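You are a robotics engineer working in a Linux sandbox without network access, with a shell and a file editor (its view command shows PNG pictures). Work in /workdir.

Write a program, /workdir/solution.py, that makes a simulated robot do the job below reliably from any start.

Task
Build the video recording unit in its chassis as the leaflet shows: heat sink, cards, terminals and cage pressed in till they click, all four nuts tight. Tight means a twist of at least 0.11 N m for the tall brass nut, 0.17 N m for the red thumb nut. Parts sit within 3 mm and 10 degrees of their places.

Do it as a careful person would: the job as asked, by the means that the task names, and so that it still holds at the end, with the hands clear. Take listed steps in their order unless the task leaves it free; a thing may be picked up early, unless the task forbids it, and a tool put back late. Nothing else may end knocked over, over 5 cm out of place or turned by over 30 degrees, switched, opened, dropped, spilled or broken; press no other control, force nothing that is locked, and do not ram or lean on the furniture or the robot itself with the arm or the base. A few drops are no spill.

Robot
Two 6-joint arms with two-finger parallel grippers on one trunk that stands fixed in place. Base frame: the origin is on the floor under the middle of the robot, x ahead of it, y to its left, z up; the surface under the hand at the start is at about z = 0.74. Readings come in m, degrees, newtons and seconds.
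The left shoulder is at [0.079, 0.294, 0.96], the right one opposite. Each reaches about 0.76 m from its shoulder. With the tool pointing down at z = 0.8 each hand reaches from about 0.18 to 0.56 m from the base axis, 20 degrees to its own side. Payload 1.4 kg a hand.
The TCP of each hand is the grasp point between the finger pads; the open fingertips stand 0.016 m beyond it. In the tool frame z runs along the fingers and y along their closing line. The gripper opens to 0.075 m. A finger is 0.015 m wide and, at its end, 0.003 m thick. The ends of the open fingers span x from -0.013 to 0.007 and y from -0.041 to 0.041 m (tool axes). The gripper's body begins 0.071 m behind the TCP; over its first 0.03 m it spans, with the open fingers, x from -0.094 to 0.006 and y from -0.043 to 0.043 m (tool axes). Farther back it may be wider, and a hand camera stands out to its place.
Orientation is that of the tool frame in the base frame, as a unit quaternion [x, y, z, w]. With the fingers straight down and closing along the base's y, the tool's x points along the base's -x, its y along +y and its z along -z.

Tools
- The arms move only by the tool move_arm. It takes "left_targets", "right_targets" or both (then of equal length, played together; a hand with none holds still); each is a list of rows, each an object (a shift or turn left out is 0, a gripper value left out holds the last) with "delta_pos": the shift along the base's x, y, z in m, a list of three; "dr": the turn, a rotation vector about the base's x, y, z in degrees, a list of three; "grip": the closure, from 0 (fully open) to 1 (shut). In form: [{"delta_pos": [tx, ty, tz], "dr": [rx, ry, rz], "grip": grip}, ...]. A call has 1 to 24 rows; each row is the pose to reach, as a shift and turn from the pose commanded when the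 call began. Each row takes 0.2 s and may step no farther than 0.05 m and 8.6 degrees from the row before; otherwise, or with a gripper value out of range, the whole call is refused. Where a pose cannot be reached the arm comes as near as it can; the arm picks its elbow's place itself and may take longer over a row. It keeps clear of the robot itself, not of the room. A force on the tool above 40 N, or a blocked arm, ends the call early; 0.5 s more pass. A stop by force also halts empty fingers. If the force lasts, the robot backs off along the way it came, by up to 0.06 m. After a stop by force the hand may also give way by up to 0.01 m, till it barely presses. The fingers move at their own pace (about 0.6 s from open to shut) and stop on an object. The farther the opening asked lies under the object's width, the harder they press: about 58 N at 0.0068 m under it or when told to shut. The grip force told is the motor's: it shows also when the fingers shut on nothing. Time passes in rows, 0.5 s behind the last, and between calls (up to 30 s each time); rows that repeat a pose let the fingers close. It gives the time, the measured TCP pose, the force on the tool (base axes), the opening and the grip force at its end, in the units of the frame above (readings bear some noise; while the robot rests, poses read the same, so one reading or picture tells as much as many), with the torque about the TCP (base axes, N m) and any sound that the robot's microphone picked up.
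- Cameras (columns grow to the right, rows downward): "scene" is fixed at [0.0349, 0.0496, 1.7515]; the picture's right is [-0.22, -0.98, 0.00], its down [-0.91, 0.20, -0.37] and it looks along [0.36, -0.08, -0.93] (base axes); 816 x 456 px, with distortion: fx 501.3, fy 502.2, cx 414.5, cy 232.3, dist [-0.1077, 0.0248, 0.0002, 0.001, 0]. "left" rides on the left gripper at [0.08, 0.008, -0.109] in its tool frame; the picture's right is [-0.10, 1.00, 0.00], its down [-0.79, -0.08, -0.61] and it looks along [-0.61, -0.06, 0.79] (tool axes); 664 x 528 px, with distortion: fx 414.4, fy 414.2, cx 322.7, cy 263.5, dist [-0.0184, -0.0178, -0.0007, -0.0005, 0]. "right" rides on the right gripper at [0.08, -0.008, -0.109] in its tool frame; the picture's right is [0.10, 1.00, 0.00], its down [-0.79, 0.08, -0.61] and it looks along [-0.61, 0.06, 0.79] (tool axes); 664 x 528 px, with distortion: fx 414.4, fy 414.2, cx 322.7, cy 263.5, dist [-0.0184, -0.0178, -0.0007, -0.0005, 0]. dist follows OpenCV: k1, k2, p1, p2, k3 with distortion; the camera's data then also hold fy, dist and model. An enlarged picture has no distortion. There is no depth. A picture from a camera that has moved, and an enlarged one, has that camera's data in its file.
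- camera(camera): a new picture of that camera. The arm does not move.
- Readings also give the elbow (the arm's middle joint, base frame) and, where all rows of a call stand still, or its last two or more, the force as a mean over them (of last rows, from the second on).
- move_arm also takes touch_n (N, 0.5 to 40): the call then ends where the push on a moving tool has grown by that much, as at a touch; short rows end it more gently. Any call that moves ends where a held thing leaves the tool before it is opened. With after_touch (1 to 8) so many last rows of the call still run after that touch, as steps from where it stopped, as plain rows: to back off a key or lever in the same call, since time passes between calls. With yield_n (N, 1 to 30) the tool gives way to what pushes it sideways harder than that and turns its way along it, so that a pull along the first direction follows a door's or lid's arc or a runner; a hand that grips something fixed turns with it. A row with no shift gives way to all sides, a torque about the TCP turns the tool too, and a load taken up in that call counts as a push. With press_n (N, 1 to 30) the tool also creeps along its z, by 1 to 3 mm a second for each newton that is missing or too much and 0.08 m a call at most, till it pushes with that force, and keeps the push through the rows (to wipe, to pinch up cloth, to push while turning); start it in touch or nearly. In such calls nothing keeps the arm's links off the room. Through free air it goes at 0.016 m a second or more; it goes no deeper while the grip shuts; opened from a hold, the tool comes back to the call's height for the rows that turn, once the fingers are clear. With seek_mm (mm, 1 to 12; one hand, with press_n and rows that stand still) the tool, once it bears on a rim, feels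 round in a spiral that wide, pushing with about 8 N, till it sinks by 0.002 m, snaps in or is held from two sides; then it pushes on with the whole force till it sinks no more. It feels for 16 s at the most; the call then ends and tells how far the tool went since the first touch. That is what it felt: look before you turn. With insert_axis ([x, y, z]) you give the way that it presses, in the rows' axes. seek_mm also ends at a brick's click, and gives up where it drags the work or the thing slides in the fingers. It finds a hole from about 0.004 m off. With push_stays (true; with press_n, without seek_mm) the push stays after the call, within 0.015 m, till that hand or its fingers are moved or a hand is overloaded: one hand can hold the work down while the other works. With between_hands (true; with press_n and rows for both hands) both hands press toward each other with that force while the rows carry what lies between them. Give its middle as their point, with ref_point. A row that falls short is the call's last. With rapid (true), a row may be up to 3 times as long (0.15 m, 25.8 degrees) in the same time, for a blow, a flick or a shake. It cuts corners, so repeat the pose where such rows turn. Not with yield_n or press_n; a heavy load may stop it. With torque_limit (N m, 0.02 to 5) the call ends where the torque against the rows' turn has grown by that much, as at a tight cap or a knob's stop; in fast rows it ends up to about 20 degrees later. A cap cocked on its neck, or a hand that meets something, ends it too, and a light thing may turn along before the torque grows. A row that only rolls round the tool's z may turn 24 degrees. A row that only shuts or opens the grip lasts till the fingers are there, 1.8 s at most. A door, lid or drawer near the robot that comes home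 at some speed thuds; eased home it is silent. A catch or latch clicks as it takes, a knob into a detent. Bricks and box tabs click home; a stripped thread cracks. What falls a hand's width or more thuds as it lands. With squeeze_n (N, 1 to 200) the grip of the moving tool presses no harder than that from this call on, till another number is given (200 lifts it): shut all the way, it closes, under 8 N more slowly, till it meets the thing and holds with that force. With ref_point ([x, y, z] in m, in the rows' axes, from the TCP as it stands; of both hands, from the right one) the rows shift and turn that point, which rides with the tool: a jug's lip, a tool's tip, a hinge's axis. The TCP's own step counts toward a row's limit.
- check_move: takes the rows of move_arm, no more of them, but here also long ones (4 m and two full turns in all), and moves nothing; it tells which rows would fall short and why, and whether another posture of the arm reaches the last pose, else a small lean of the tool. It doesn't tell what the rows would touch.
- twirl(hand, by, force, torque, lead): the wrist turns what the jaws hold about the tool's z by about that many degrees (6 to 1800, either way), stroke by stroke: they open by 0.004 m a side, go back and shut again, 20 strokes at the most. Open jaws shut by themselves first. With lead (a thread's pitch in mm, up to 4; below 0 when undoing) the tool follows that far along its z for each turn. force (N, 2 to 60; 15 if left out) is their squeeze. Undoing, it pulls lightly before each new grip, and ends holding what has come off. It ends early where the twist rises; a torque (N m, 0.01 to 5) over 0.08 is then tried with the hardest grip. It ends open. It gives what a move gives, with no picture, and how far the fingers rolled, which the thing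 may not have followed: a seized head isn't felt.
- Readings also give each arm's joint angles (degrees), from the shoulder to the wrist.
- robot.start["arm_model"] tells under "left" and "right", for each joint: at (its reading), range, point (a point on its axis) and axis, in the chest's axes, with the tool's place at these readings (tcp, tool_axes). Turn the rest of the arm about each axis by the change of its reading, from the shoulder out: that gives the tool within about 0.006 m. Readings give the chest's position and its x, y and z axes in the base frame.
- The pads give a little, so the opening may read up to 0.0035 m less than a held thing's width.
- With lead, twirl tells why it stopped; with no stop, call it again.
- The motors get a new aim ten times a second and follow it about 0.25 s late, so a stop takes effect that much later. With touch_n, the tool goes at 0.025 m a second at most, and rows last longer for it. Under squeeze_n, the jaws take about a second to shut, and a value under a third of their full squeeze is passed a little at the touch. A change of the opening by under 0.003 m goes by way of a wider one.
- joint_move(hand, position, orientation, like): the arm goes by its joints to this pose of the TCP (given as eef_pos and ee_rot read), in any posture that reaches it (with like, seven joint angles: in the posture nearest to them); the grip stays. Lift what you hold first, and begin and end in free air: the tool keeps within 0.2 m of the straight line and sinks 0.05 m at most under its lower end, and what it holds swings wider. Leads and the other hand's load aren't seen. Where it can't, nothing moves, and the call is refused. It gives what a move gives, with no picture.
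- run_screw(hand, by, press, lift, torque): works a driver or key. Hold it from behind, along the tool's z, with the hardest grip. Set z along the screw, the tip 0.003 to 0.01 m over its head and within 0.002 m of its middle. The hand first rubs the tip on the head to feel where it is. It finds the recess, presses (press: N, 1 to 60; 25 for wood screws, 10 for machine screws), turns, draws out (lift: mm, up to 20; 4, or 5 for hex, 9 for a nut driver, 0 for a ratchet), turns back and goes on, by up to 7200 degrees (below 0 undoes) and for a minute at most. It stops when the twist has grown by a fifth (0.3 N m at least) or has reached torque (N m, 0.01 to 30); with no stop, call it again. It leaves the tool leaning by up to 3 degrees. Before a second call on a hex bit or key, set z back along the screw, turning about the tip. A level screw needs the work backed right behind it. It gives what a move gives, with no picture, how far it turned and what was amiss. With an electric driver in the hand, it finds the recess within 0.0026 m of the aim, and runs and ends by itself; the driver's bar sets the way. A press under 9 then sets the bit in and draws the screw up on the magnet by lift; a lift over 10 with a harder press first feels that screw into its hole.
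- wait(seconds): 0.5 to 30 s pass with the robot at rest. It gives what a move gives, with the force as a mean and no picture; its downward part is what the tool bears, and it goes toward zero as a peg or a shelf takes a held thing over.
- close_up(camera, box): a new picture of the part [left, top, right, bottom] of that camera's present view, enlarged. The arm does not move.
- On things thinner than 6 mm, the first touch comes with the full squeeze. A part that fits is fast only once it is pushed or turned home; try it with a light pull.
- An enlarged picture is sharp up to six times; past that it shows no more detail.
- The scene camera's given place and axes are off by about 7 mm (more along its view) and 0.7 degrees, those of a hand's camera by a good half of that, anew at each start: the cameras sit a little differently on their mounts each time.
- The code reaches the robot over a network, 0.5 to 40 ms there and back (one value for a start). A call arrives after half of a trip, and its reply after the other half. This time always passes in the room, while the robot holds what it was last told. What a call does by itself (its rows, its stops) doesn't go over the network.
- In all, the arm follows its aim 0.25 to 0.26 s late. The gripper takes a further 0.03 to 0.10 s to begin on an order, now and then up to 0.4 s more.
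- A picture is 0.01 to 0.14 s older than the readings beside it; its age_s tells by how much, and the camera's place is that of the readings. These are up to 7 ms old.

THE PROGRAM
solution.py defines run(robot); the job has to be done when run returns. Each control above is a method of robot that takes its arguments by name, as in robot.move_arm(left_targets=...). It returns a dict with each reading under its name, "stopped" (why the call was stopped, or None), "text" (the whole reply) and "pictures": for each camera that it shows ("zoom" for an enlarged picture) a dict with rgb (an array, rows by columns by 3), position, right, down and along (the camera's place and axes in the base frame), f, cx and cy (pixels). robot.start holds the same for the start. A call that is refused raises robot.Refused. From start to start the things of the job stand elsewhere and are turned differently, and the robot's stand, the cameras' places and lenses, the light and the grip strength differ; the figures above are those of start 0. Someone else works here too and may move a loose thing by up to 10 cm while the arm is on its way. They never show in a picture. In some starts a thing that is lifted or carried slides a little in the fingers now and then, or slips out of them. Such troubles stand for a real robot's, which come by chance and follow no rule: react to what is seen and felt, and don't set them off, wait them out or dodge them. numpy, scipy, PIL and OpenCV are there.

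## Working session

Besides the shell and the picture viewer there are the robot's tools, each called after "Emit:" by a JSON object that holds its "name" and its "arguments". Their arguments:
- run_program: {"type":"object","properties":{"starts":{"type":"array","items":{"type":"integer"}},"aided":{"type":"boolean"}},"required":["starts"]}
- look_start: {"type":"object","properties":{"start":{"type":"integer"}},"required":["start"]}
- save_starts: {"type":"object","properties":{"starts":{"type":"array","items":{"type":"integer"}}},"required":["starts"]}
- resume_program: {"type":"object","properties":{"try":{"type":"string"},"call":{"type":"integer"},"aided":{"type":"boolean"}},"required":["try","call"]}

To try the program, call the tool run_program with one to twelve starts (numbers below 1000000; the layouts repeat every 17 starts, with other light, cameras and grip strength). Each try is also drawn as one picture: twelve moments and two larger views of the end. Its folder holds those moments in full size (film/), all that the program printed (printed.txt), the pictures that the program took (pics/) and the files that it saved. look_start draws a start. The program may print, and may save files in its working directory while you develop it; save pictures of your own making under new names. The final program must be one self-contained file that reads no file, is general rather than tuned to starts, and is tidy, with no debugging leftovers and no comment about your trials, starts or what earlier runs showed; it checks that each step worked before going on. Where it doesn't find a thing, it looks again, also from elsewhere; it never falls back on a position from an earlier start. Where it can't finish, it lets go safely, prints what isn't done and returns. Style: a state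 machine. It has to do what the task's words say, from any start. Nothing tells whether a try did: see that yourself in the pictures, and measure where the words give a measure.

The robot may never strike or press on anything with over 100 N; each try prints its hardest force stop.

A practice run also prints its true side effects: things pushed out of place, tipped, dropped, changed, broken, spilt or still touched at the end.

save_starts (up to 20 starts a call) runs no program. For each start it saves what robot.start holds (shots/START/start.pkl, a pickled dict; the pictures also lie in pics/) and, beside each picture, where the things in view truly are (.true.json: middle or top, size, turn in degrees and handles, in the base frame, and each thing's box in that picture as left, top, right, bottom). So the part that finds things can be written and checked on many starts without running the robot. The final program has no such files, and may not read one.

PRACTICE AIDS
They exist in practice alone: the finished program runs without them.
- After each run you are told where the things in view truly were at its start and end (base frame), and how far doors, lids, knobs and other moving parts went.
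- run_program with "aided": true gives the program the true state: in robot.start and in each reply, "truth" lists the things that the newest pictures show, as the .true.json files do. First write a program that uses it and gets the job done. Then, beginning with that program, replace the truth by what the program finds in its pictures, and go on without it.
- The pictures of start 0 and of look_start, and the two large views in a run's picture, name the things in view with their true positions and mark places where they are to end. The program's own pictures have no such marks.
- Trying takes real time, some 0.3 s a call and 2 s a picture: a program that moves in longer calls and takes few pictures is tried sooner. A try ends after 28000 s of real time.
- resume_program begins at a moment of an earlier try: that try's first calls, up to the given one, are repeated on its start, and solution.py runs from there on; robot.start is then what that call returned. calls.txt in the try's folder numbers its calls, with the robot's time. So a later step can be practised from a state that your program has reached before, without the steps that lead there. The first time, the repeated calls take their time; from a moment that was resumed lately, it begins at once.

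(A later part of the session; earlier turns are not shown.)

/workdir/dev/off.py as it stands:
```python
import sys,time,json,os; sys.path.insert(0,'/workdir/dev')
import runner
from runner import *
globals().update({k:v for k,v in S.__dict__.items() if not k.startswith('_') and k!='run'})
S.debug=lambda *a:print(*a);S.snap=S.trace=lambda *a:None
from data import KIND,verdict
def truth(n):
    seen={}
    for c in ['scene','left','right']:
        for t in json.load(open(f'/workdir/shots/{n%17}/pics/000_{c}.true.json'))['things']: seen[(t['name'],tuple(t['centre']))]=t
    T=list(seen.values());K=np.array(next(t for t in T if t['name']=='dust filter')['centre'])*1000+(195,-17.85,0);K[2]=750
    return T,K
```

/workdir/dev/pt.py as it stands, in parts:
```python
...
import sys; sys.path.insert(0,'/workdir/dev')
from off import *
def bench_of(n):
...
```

```bash
cd /workdir; for d in runs/027_start*; do echo "## $d"; awk '/== lid/{p=1} /== red nut/{p=0} p' $d/debug.txt | grep -E "plan |push|wiggle|seen at|lowered|TROUBLE|seated" | cut -c1-135 | head -16; done
```

```text
## runs/027_start15
1035 1557.2 plan 7.8 right w28 lean 0>0 onto ground [   8. -222.   42.] > [-150.  -38.    0.]
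1056 1589.1   lowered to 0.0: [ 0.1  0.7 -0.1  0.3 -0.  -0.1] 
1060 1593.4 plan 1.3 right w28 lean 27>27 onto seat [-150.  -38.   42.] > [ 0.  0. 20.]
1088 1632.8   lowered to 7.0: [-1.7 -0.9  3.4 -0.3  0.2  0.1] 
1091 1635.6    push 2: off [-1.   0.3 -1. ] turn [ 0.   0.1 -0.1] F [4.3 0.8 0.1] w 27.9 
1093 1635.6   seen at [-0.7 -0.1 -0.8 -0.3  0.2 -0.1]
1100 1642.5   seated 0.89 c0.88 s0.64 n614 off [ 0.1 -0.7 -0.3 -1.4 -0.1  0.1]
## runs/027_start16
1144 1861.5 plan 22.3 right w28 lean 4>0 onto ground [   8. -224.   41.] > [-160. -205.    0.]
1148 1870.2 plan 22.6 right w28 lean 4>0 onto ground [   8. -225.   41.] > [-160. -202.    0.]
1151 1874.0 plan 22.6 right w28 lean 4>0 onto ground [   8. -225.   41.] > [-160. -175.    0.]
1172 1898.9   lowered to 0.0: [-1.2 -0.4  2.  -0.1 -0.1  0.1] 
1177 1904.4 plan 8.1 right w28 lean 42>42 onto seat [-160. -175.   42.] > [ 0.  0. 20.]
1204 1940.8   lowered to 7.0: [-1.2 -0.2  6.8 -0.1  0.2  0.1] 
1207 1943.9    push 2: off [-0.9 -1.7 -1.3] turn [-0.3  0.2 -0.1] F [ 0.1 -0.2 -1.7] w 27.4 
1209 1943.9   seen at [-1.2 -0.9 -1.4 -0.3  0.3 -0.1]
1217 1952.1   seated 0.81 c0.87 s0.59 n626 off [-0.6 -1.6 -0.4 -1.5  0.8  0.9]
## runs/027_start18
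 674  961.1 plan 54.0 right w28 lean 17>15 onto ground [  -0. -215.   41.] > [-160. -178.    0.]
 677  967.9 plan 54.1 right w28 lean 23>21 onto ground [  -0. -218.   41.] > [-160. -178.    0.]
 681  974.5 plan 53.7 right w28 lean 12>9 onto ground [  -0. -219.   41.] > [-160. -150.    0.]
 697  994.8 TROUBLE in carry: the arm was stopped on its way
 712 1015.4   lowered to 0.0: [ 0.2  0.6  0.6  0.4 -0.1  0.1] 
 719 1023.0 plan 37.7 left w28 lean 66>66 onto seat [-160. -150.   42.] > [ 0.  0. 20.]
 750 1064.1   lowered to 7.1: [-0.6 -7.1 17.  -1.8 -0.1 -0.4] 
 753 1067.1    push 2: off [-3.9 -5.3  8.3] turn [-1.3  0.5 -0.5] F [-2.4  0.1 -0.2] w 27.5 
 755 1067.1   seen at [-3.9 -5.2 15.4 -1.3  0.5 -0.5]
 757 1073.1    wiggle: off [ 2.   0.7 -4. ] turn [ 0.1 -0.4  0.2] 
 758 1073.8    push 2: off [2.3 0.2 3.7] turn [ 0.  -0.4  0.1] F [ 5.8 -0.6 -2.6] w 27.5 
 760 1073.8   seen at [ 2.  -0.5 10.9 -0.4 -0.2  0.2]
 760 1073.8 TROUBLE in lower: the lid does not go in
 775 1091.1   lowered to 7.1: [-0.  -4.3 16.9 -1.1 -0.4 -0.4] 
 777 1092.9    push 2: off [-2.2 -2.7  8.8] turn [-0.9  0.2 -0.4] F [-1.5 -0.3 -0.3] w 27.5 
 779 1092.9   seen at [-2.2 -2.6 15.9 -0.9  0.2 -0.5]
## runs/027_start19
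1316 1941.8 plan 58.8 right w28 lean 9>3 onto ground [   9. -225.   41.] > [-178.   78.    0.]
1320 1952.8 plan 59.5 right w28 lean 8>0 onto ground [   9. -226.   41.] > [-178.   75.    0.]
1324 1959.5 plan 59.2 right w28 lean 8>3 onto ground [   9. -226.   41.] > [-160.  -38.    0.]
1350 1992.4   lowered to 0.0: [ 1.2  0.5 -0.2 -0.  -0.2  0.1] 
1355 1997.8 plan 40.8 right w28 lean 57>57 onto seat [-160.  -38.   42.] > [ 0.  0. 20.]
1384 2035.3   lowered to 7.1: [-0.3  0.7 15.4  0.5 -0.1 -0.4] 
1386 2037.1    push 2: off [-0.5  0.6  7.9] turn [ 0.6 -0.1 -0.7] F [ 3.5 -0.4  1.3] w 27.8 
1388 2037.1   seen at [-0.6  0.5 15.   0.6 -0.  -0.6]
1390 2044.1    wiggle: off [ 4.6  0.3 -6.5] turn [ 0.3 -0.5 -0.3] 
1394 2048.4    push 2: off [3.9 1.3 7.3] turn [ 0.5 -0.6 -0.5] F [4.6 0.5 1.4] w 27.8 
1396 2048.4   seen at [ 2.7  1.5  7.4  0.6  0.1 -0. ]
1396 2048.4 TROUBLE in lower: the lid does not go in
1411 2067.9   lowered to 7.1: [-0.2  1.9 16.1  0.7 -0.4 -0.1] 
1413 2069.7    push 2: off [-2.4  1.7  7.9] turn [ 0.5  0.1 -0.2] F [-1.1  0.   0. ] w 27.8 
1415 2069.7   seen at [-2.4  1.5 14.9  0.5  0.1 -0.2]
1417 2076.7    wiggle: off [ 1.8 -0.1 -6.1] turn [-0.  -0.6  0. ] 
## runs/027_start21
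1225 1871.5 plan 10.6 right w28 lean 0>0 onto ground [   8. -223.   42.] > [-160.   -2.    0.]
1246 1904.3   lowered to 0.0: [-0.2 -3.   0.4 -0.3 -0.  -0.2] 
1252 1911.4 plan 3.1 right w28 lean 36>36 onto seat [-160.   -2.   42.] > [ 0.  0. 20.]
1276 1945.2   lowered to 7.0: [ 0.   0.1  4.1 -0.1 -0.2 -0. ] 
1279 1948.0    push 2: off [ 0.3 -1.4 -0. ] turn [-0.3 -0.3 -0.2] F [ 3.5 -0.1 -0.9] w 27.6 
1281 1948.0   seen at [ 0.2 -1.2 -0.  -0.2 -0.2 -0.2]
1290 1958.6   seated 0.91 c0.90 s0.59 n620 off [-0.1 -1.1 -0.5 -1.1  0.1 -0.1]
## runs/027_start22
1020 1573.5 plan 8.1 right w28 lean 27>27 onto seat [   7. -225.   41.] > [ 0.  0. 20.]
1040 1604.6   lowered to 7.0: [-0.5 -0.2  1.3  0.1 -0.1 -0.2] 
1043 1607.3    push 2: off [-0.1  0.1  0.6] turn [ 0.3 -0.6 -0.2] F [ 4.1  1.1 -0.1] w 27.7 
1045 1607.3   seen at [-0.2  0.2  0.5  0.3 -0.5 -0.2]
1051 1613.8   seated 0.88 c0.85 s0.62 n623 off [ 1.3  0.6  0.3  0.9 -1.3 -0.1]
## runs/027_start23
 902 1435.9 plan 4.8 right w28 lean 33>33 onto seat [   9. -225.   41.] > [ 0.  0. 20.]
 922 1468.0   lowered to 7.0: [-0.1  0.5 12.2  0.1 -0.2 -0.1] 
 924 1469.8    push 2: off [-0.2 -0.3  5. ] turn [ 0.1 -0.2 -0.3] F [-1.9 -0.4  0.4] w 27.5 
 926 1469.8   seen at [ 0.2 -0.5 11.7  0.1 -0.3 -0.2]
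 927 1476.4    wiggle: off [-2.9 -5.2 -0.5] turn [-1.1  0.4  0.2] 
 928 1477.3    push 2: off [-2.7 -2.6  4.5] turn [-0.8  0.2  0. ] F [9.4 2.4 3.1] w 27.5 
 930 1477.3   seen at [-2.6 -3.8 11.  -1.2  0.   0.2]
 930 1477.3 TROUBLE in lower: the lid does not go in
 942 1496.9   lowered to 7.0: [-0.9 -0.3 12.   0.  -0.1  0.1] 
 944 1498.7    push 2: off [-1.  -0.7  4.7] turn [-0.1 -0.2 -0.2] F [0.7 0.2 1.6] w 27.5 
 946 1498.7   seen at [-0.9 -1.  11.3 -0.1 -0.1 -0. ]
 947 1507.6    wiggle: off [-3.2 -3.9 -0.2] turn [-1.   0.3 -0.1] 
 948 1508.3    push 2: off [-2.4 -4.   4.1] turn [-0.7  0.3 -0.1] F [ 2.9 -0.3  2.1] w 27.5 
 950 1508.3   seen at [-2.5 -4.8 11.1 -1.2  0.2 -0.1]
 950 1508.3 TROUBLE in lower: the lid does not go in
 962 1530.5   lowered to 7.0: [-1.5  0.8  2.8 -0.2  0.3 -0.1] 
## runs/027_start24
 629  915.3 plan 54.9 right w28 lean 40>39 onto ground [   9. -225.   41.] > [-158. -152.    0.]
 636  930.3 TROUBLE in grip: the fingers did not close on the lid
 641  935.8 plan 55.3 right w28 lean 40>39 onto ground [   8. -226.   41.] > [-160. -200.    0.]
 647  942.6 TROUBLE in grip: the fingers did not close on the lid
 660  960.5 plan 56.5 right w28 lean 38>36 onto ground [  16. -223.   41.] > [-160. -198.    0.]
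 670  976.5 TROUBLE in grip: the fingers did not close on the lid
 673  980.1 plan 57.3 right w28 lean 35>33 onto ground [  16. -223.   41.] > [-158. -152.    0.]
 676  982.1 plan 57.7 right w28 lean 26>24 onto ground [  18. -222.   41.] > [-160. -198.    0.]
 679  984.7 plan 57.7 right w28 lean 35>33 onto ground [  18. -222.   41.] > [-160. -200.    0.]
 687  994.2 TROUBLE in grip: the fingers did not close on the lid
 690  997.7 plan 57.8 right w28 lean 27>24 onto ground [  18. -222.   41.] > [-160. -198.    0.]
 694 1001.0 plan 58.8 right w28 lean 26>24 onto ground [  21. -221.   41.] > [-160. -198.    0.]
 697 1003.4 plan 58.7 right w28 lean 26>24 onto ground [  21. -221.   41.] > [-160. -202.    0.]
 701 1008.2 TROUBLE in grip: the fingers did not get round the part
 711 1020.3 plan 57.9 right w28 lean 27>24 onto ground [  21. -222.   40.] > [-160. -208.    0.]
 715 1031.3 plan 58.7 right w28 lean 26>24 onto ground [  21. -222.   40.] > [-160. -200.    0.]
## runs/027_start3
 856 1376.0 plan 6.7 left w28 lean 36>36 onto seat [   7. -225.   41.] > [ 0.  0. 20.]
 882 1414.7   lowered to 7.0: [-1.4  0.   6.4  0.1  0.1 -0. ] 
 885 1417.8    push 2: off [-0.8  0.4 -0.9] turn [ 0.2 -0.1 -0.1] F [ 1.3 -1.5 -1.5] w 27.7 
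 887 1417.8   seen at [-0.8  0.3 -1.3  0.1 -0.2 -0.2]
 893 1423.3   seated 0.84 c0.85 s0.41 n894 off [-0.2 -1.1 -1.5 -1.4 -0.1 -0.4]
## runs/027_start30
## runs/027_start8
 876 1294.4 plan 32.4 right w28 lean 10>6 onto ground [   8. -225.   42.] > [-160. -215.    0.]
 880 1302.6 plan 34.6 right w28 lean 10>6 onto ground [   8. -226.   41.] > [-160. -150.    0.]
 884 1312.6 plan 36.4 right w28 lean 35>33 onto seat [   9. -226.   41.] > [ 0.  0. 20.]
 888 1321.4 plan 37.6 right w28 lean 35>33 onto seat [  13. -226.   41.] > [ 0.  0. 20.]
 891 1323.9 plan 39.0 right w28 lean 10>6 onto ground [  15. -226.   42.] > [-150.  -38.    0.]
 897 1334.0 plan 38.0 right w28 lean 35>33 onto seat [  12. -225.   41.] > [ 0.  0. 20.]
 901 1342.5 plan 40.3 right w28 lean 9>3 onto ground [  15. -226.   42.] > [-160. -205.    0.]
 907 1352.2 plan 39.5 right w28 lean 8>0 onto ground [  14. -225.   42.] > [-160. -215.    0.]
 910 1354.7 plan 39.4 right w28 lean 8>0 onto ground [  14. -225.   42.] > [-160. -152.    0.]
 913 1357.5 plan 38.9 right w28 lean 10>6 onto ground [  17. -227.   42.] > [-170.  -38.    0.]
 916 1360.5 plan 40.1 right w28 lean 8>0 onto ground [  14. -226.   42.] > [-178.  -38.    0.]
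 919 1363.9 plan 39.4 right w28 lean 14>12 onto ground [  21. -223.   42.] > [-150.  -38.    0.]
 925 1368.9 plan 40.0 right w28 lean 10>6 onto ground [  15. -226.   42.] > [-150.  -38.    0.]
 928 1372.0 plan 39.4 right w28 lean 10>6 onto ground [  14. -225.   42.] > [-160. -150.    0.]
 932 1374.8 plan 44.0 right w28 lean 17>15 onto ground [  14. -225.   41.] > [-160. -215.    0.]
 939 1388.1 TROUBLE in grip: the fingers did not get round the part
## runs/027_start9
1007 1648.7 plan 23.7 right w28 lean 42>42 onto seat [   8. -233.   41.] > [ 0.  0. 20.]
1010 1656.3 plan 18.2 right w28 lean 42>42 onto seat [ -15. -214.   42.] > [ 0.  0. 20.]
1030 1686.2   lowered to 7.0: [-0.3  1.6  6.9  0.5 -0.1 -0.2] 
1034 1690.6    push 2: off [-1.5 -1.6 -1.1] turn [-0.2  0.  -0.1] F [ 1.5  0.  -0.4] w 27.9 
1036 1690.6   seen at [-0.9 -0.4 -0.8 -0.1  0.  -0.1]
1043 1699.1   seated 0.88 c0.88 s0.60 n635 off [-0.5 -1.2 -0.7 -0.9  0.3  0. ]
```

```bash
cd /workdir; cat runs/02[567]_start*/debug.txt | awk '/ == /{k=$4"_"$5} / plan [0-9].*onto seat/{split($8,a,">");lean=a[2];w=$6} /push [0-9]+:.*snap/{ if(!(done[k]==NR-2)) {f=$4; r[k]=r[k]" "f w"@"lean} } END{for(k in r)print k, r[k]}' | sed 's/://g' | cut -c1-700
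```

```text
heat_sink  2w32@9 2w32@24 2w32@36 2w32@27 2w32@18 2w32@15 2w32@18 2w32@6 2w32@30 2w32@15 2w32@30 2w32@18 6w32@33 2w32@30 2w32@30 2w32@24 2w32@33 2w32@21 2w32@30 2w32@6 2w32@21 2w32@30 2w32@27
terminal_[46.  6w10@12 2w24@12 2w24@33 6w24@36 2w24@30 6w24@33 2w24@36 6w24@39 2w10@21 6w24@57 2w10@18 6w24@54 2w10@27 2w10@57 6w10@12 6w24@57 2w24@36 2w24@39 6w24@33 6w24@42 2w10@30 2w24@36 6w24@57 6w24@30 6w24@27 6w24@39 6w24@36 15w24@36 2w24@39 2w24@39 6w24@39 6w24@30 2w24@30 6w24@36 12w24@42 2w10@30 6w24@57 6w24@36 6w24@57 6w10@12 6w10@15 2w10@12 6w24@57 2w24@39 6w24@39 6w24@33 2w24@36
memory_card  18w4@21 18w4@24 18w4@21 15w4@24 18w4@21 18w4@18 15w4@18 15w4@21 18w4@30 15w4@33 18w4@18 18w4@24 18w4@24 18w4@36 18w4@27 18w4@27 15w4@36 18w4@18 18w4@27 18w4@18 15w4@18 18w4@33 18w4@27
cage_[  6w4@3 6w4@24 9w4@21 6w4@36 6w4@21 6w4@15 6w4@12 6w4@6 6w4@18 2w4@24 6w4@12 6w4@12 2w4@9 6w4@36 6w4@12 6w4@21 6w4@36 6w4@27 2w4@15 6w4@18 6w4@12 2w4@33 6w4@3 6w4@21 6w4@27
power_card  15w42@57 15w10@27 15w10@21 15w10@27 15w42@57 15w42@48 15w42@57 15w42@57 15w42@57 15w42@48 15w10@27 12w42@54 12w42@57 12w10@30 15w10@39 15w10@30 15w42@57 15w42@48 12w10@30 15w42@48 15w42@48 15w42@57 12w10@27
```

```bash
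cd /workdir; cp -r src tmp/src_bak4; (python dev/pt.py 0,1,2,3,4,5,6,7,8 > tmp/pt_before_a.txt 2>&1 &) ; python dev/pt.py 9,10,11,12,13,14,15,16 > tmp/pt_before_b.txt 2>&1; sleep 45; cat tmp/pt_before_a.txt tmp/pt_before_b.txt | cut -c1-420
```

```text
Traceback (most recent call last):
  File "/workdir/dev/pt.py", line 38, in <module>
    print('==',n,(K-(560,-13,750)).round()[:2],*line,'%.0fs'%(time.time()-t0),flush=True)
    ~~~~~^^^^^^^^^^^^^^^^^^^^^^^^^^^^^^^^^^^^^^^^^^^^^^^^^^^^^^^^^^^^^^^^^^^^^^^^^^^^^^^^
TypeError: <lambda>() got an unexpected keyword argument 'flush'
Traceback (most recent call last):
  File "/workdir/dev/pt.py", line 38, in <module>
    print('==',n,(K-(560,-13,750)).round()[:2],*line,'%.0fs'%(time.time()-t0),flush=True)
    ~~~~~^^^^^^^^^^^^^^^^^^^^^^^^^^^^^^^^^^^^^^^^^^^^^^^^^^^^^^^^^^^^^^^^^^^^^^^^^^^^^^^^
TypeError: <lambda>() got an unexpected keyword argument 'flush'
```

```bash
cd /workdir; cat dev/off.py | head -30; sed -i "s/^from off import \*/from off import *\nfrom builtins import print/" dev/pt.py; (python dev/pt.py 0,1,2,3,4,5,6,7,8 > tmp/pt_before_a.txt 2>&1 &) ; python dev/pt.py 9,10,11,12,13,14,15,16 > tmp/pt_before_b.txt 2>&1; sleep 45; cat tmp/pt_before_a.txt tmp/pt_before_b.txt | cut -c1-420
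```

```text
import sys,time,json,os; sys.path.insert(0,'/workdir/dev')
import runner
from runner import *
globals().update({k:v for k,v in S.__dict__.items() if not k.startswith('_') and k!='run'})
S.debug=lambda *a:print(*a);S.snap=S.trace=lambda *a:None
from data import KIND,verdict
def truth(n):
    seen={}
    for c in ['scene','left','right']:
        for t in json.load(open(f'/workdir/shots/{n%17}/pics/000_{c}.true.json'))['things']: seen[(t['name'],tuple(t['centre']))]=t
    T=list(seen.values());K=np.array(next(t for t in T if t['name']=='dust filter')['centre'])*1000+(195,-17.85,0);K[2]=750
    return T,K
== 0 [0. 0.] 7term[19l~2 w24 30>30 e126/26 s67] 8term[11l w10 0>0 e61/99 s37 grou[-228.   92.]; 5l w24 32>32 e128/29 s70] 9fan[11r w40 32>50 e131/63 s13 grou[-201.   98.]; 1l w40 14>14 e101/41 s52] 14lid[21r w28 9>9 e47/83 s28 grou[-160. -198.]; 15l w28 50>50 e61/39 s88] 65s
== 1 [50. 50.] 3coin[17l w3 0>30 e59/21 s67] 5powe[30l w42 9>8 e89/104 s28 grou[-207.  181.]; 18l w42 41>48 e103/70 s10 powe[-170.  263.]; 3l w10 29>29 e117/35 s67] 7term[48r w10 64>27 e25/52 s11 ask3 grou[-228.   75.]; 23l~2 w24 39>39 e99/31 s76] 14lid[56r w28 17>14 e23/50 s22 ask7 grou[-160. -178.]; 37l~2 w28 66>66 e78/33 s103] 15red [11l w24 48>48 e97/35 s85] 117s
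== 2 [  50. -100.] 0boar[25l w18 47>48 e66/27 s85 grou[-132.  -72.]; 6r w12 27>27 e99/28 s64] 2bras[28l w16 50>50 e31/45 s88] 4heat[13l w32 14>5 e69/61 s43 grou[-128.  205.]; 4r w32 30>30 e42/32 s67] 5powe[47l w32 3>14 e101/74 s22 grou[-210.   84.]; 21l w42 41>48 e113/96 s11 powe[-170.  263.]; 6r w10 39>39 e34/35 s76] 6memo[18l w4 57>57 e69/21 s94] 7term[33r w10 2>3 e55/69 s34 grou[-170.  -55.]; 23r~2 w24 39>39 e106/
== 3 [-100.  100.] 2bras[38l w16 32>53 e100/109 s91 grou[-30. 240.]; 11l w16 29>59 e58/95 s97] 5powe[20l w42 24>5 e91/109 s31 grou[-119.  336.]; 9l w42 41>48 e117/79 s11] 51s
== 4 [   0. -100.] 0boar[18r~2 w18 30>30 e26/39 s67] 4heat[9l w32 42>41 e119/29 s79] 7term[18r~2 w24 29>30 e78/32 s67] term? 14lid[10r w28 0>0 e28/97 s37 grou[-160. -150.]; 3r w28 36>36 e80/39 s3] 77s
== 5 [  0. -50.] 0boar[11l w8 27>27 e55/33 s64] 5powe[18l w42 12>11 e68/110 s26 grou[-207.  246.]; 10l w42 32>57 e104/39 s94] 7term[22r~2 w24 39>36 e111/32 s74] 14lid[9r w28 0>0 e32/53 s37 grou[ -28. -212.]; 2r w28 29>29 e46/38 s8] 60s
== 9 [0. 0.] 7term[20l~2 w24 33>33 e107/29 s70] 8term[12l w10 0>0 e105/109 s37 grou[-222.  262.]; 6l w24 36>36 e131/30 s73] 14lid[21r~2 w28 39>41 e31/35 s5 ask3] 16red [13r w24 0>0 e120/80 s37 grou[-218.  -29.]; 5l w24 39>50 e104/38 s13] 62s
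== 10 [-50.  50.] 5powe[20l w42 5>5 e83/113 s31 grou[-142.  338.]; 9l w42 41>48 e110/62 s11] 8term[11l w24 33>57 e74/92 s94] 15red [11r w24 8>8 e125/96 s28 grou[-162. -100.]; 3l w24 27>27 e78/31 s64] 46s
== 11 [-50. 100.] 1bras[13l w16 44>45 e94/89 s82] 5powe[10l w42 41>48 e136/53 s11] 7term[43l w18 0>0 e122/77 s37 grou[-94. -24.]; 14l w24 45>41 e120/73 s5 grou[-120.  275.]; 2l w10 21>21 e114/31 s58] 8term[19l w24 11>11 e91/85 s25 grou[-80. 329.]; 11l w24 32>57 e69/97 s94] 14lid[9r w28 9>8 e38/49 s46 grou[-178.    0.]; 2l w28 27>27 e106/46 s64] 53s
== 12 [-50.   0.] 7term[32l w10 35>51 e110/111 s88 grou[-223.   98.]; 17r w10 48>38 e119/63 s3 grou[-125.   95.]; 4l w10 30>30 e111/27 s67] 9fan[12l w40 39>47 e132/103 s11 grou[-98. 361.]; 1l w40 5>5 e95/42 s43] 47s
== 13 [-100.   50.] 5powe[36l w32 2>11 e115/71 s26 grou[-11. 240.]; 9l w42 41>48 e124/81 s10] 8term[11l w24 32>57 e90/104 s94] 51s
== 14 [  0. -50.] 0boar[11l w8 26>27 e65/37 s64] heat? 5powe[27l w42 31>29 e103/72 s8 grou[-204.  160.]; 8l w42 39>50 e107/38 s88] 7term[21r~2 w24 36>36 e63/34 s73] 8term[9l w24 39>39 e138/23 s76] 14lid[10r w28 0>0 e27/98 s37 grou[-160. -202.]; 3r w28 32>32 e93/39 s5] 15red [12r w24 5>32 e124/49 s5 grou[-218.  150.]; 4r w24 30>30 e75/31 s67] 79s
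== 15 [   0. -100.] 0boar[21l w12 14>14 e25/102 s22 grou[-220.  348.]; 10r w12 36>36 e32/71 s73] heat? 5powe[10l w42 36>53 e90/26 s91] 7term[17r~2 w24 30>30 e88/37 s67] 66s
== 16 [  0. -50.] 0boar[12l w8 30>30 e65/37 s67] 5powe[21l w42 8>8 e69/81 s28 grou[-120.  386.]; 10l w42 32>57 e102/32 s94] 7term[23r~2 w24 39>39 e49/30 s76] 8term[19r w24 8>8 e123/113 s28 grou[-223. -133.]; 11r w24 32>57 e106/70 s94] fan? 14lid[23r~2 w28 33>33 e32/38 s7 ask7] 16red [13r w24 0>0 e117/55 s37 grou[-226.  107.]; 6r w24 41>48 e110/66 s11] 89s
```

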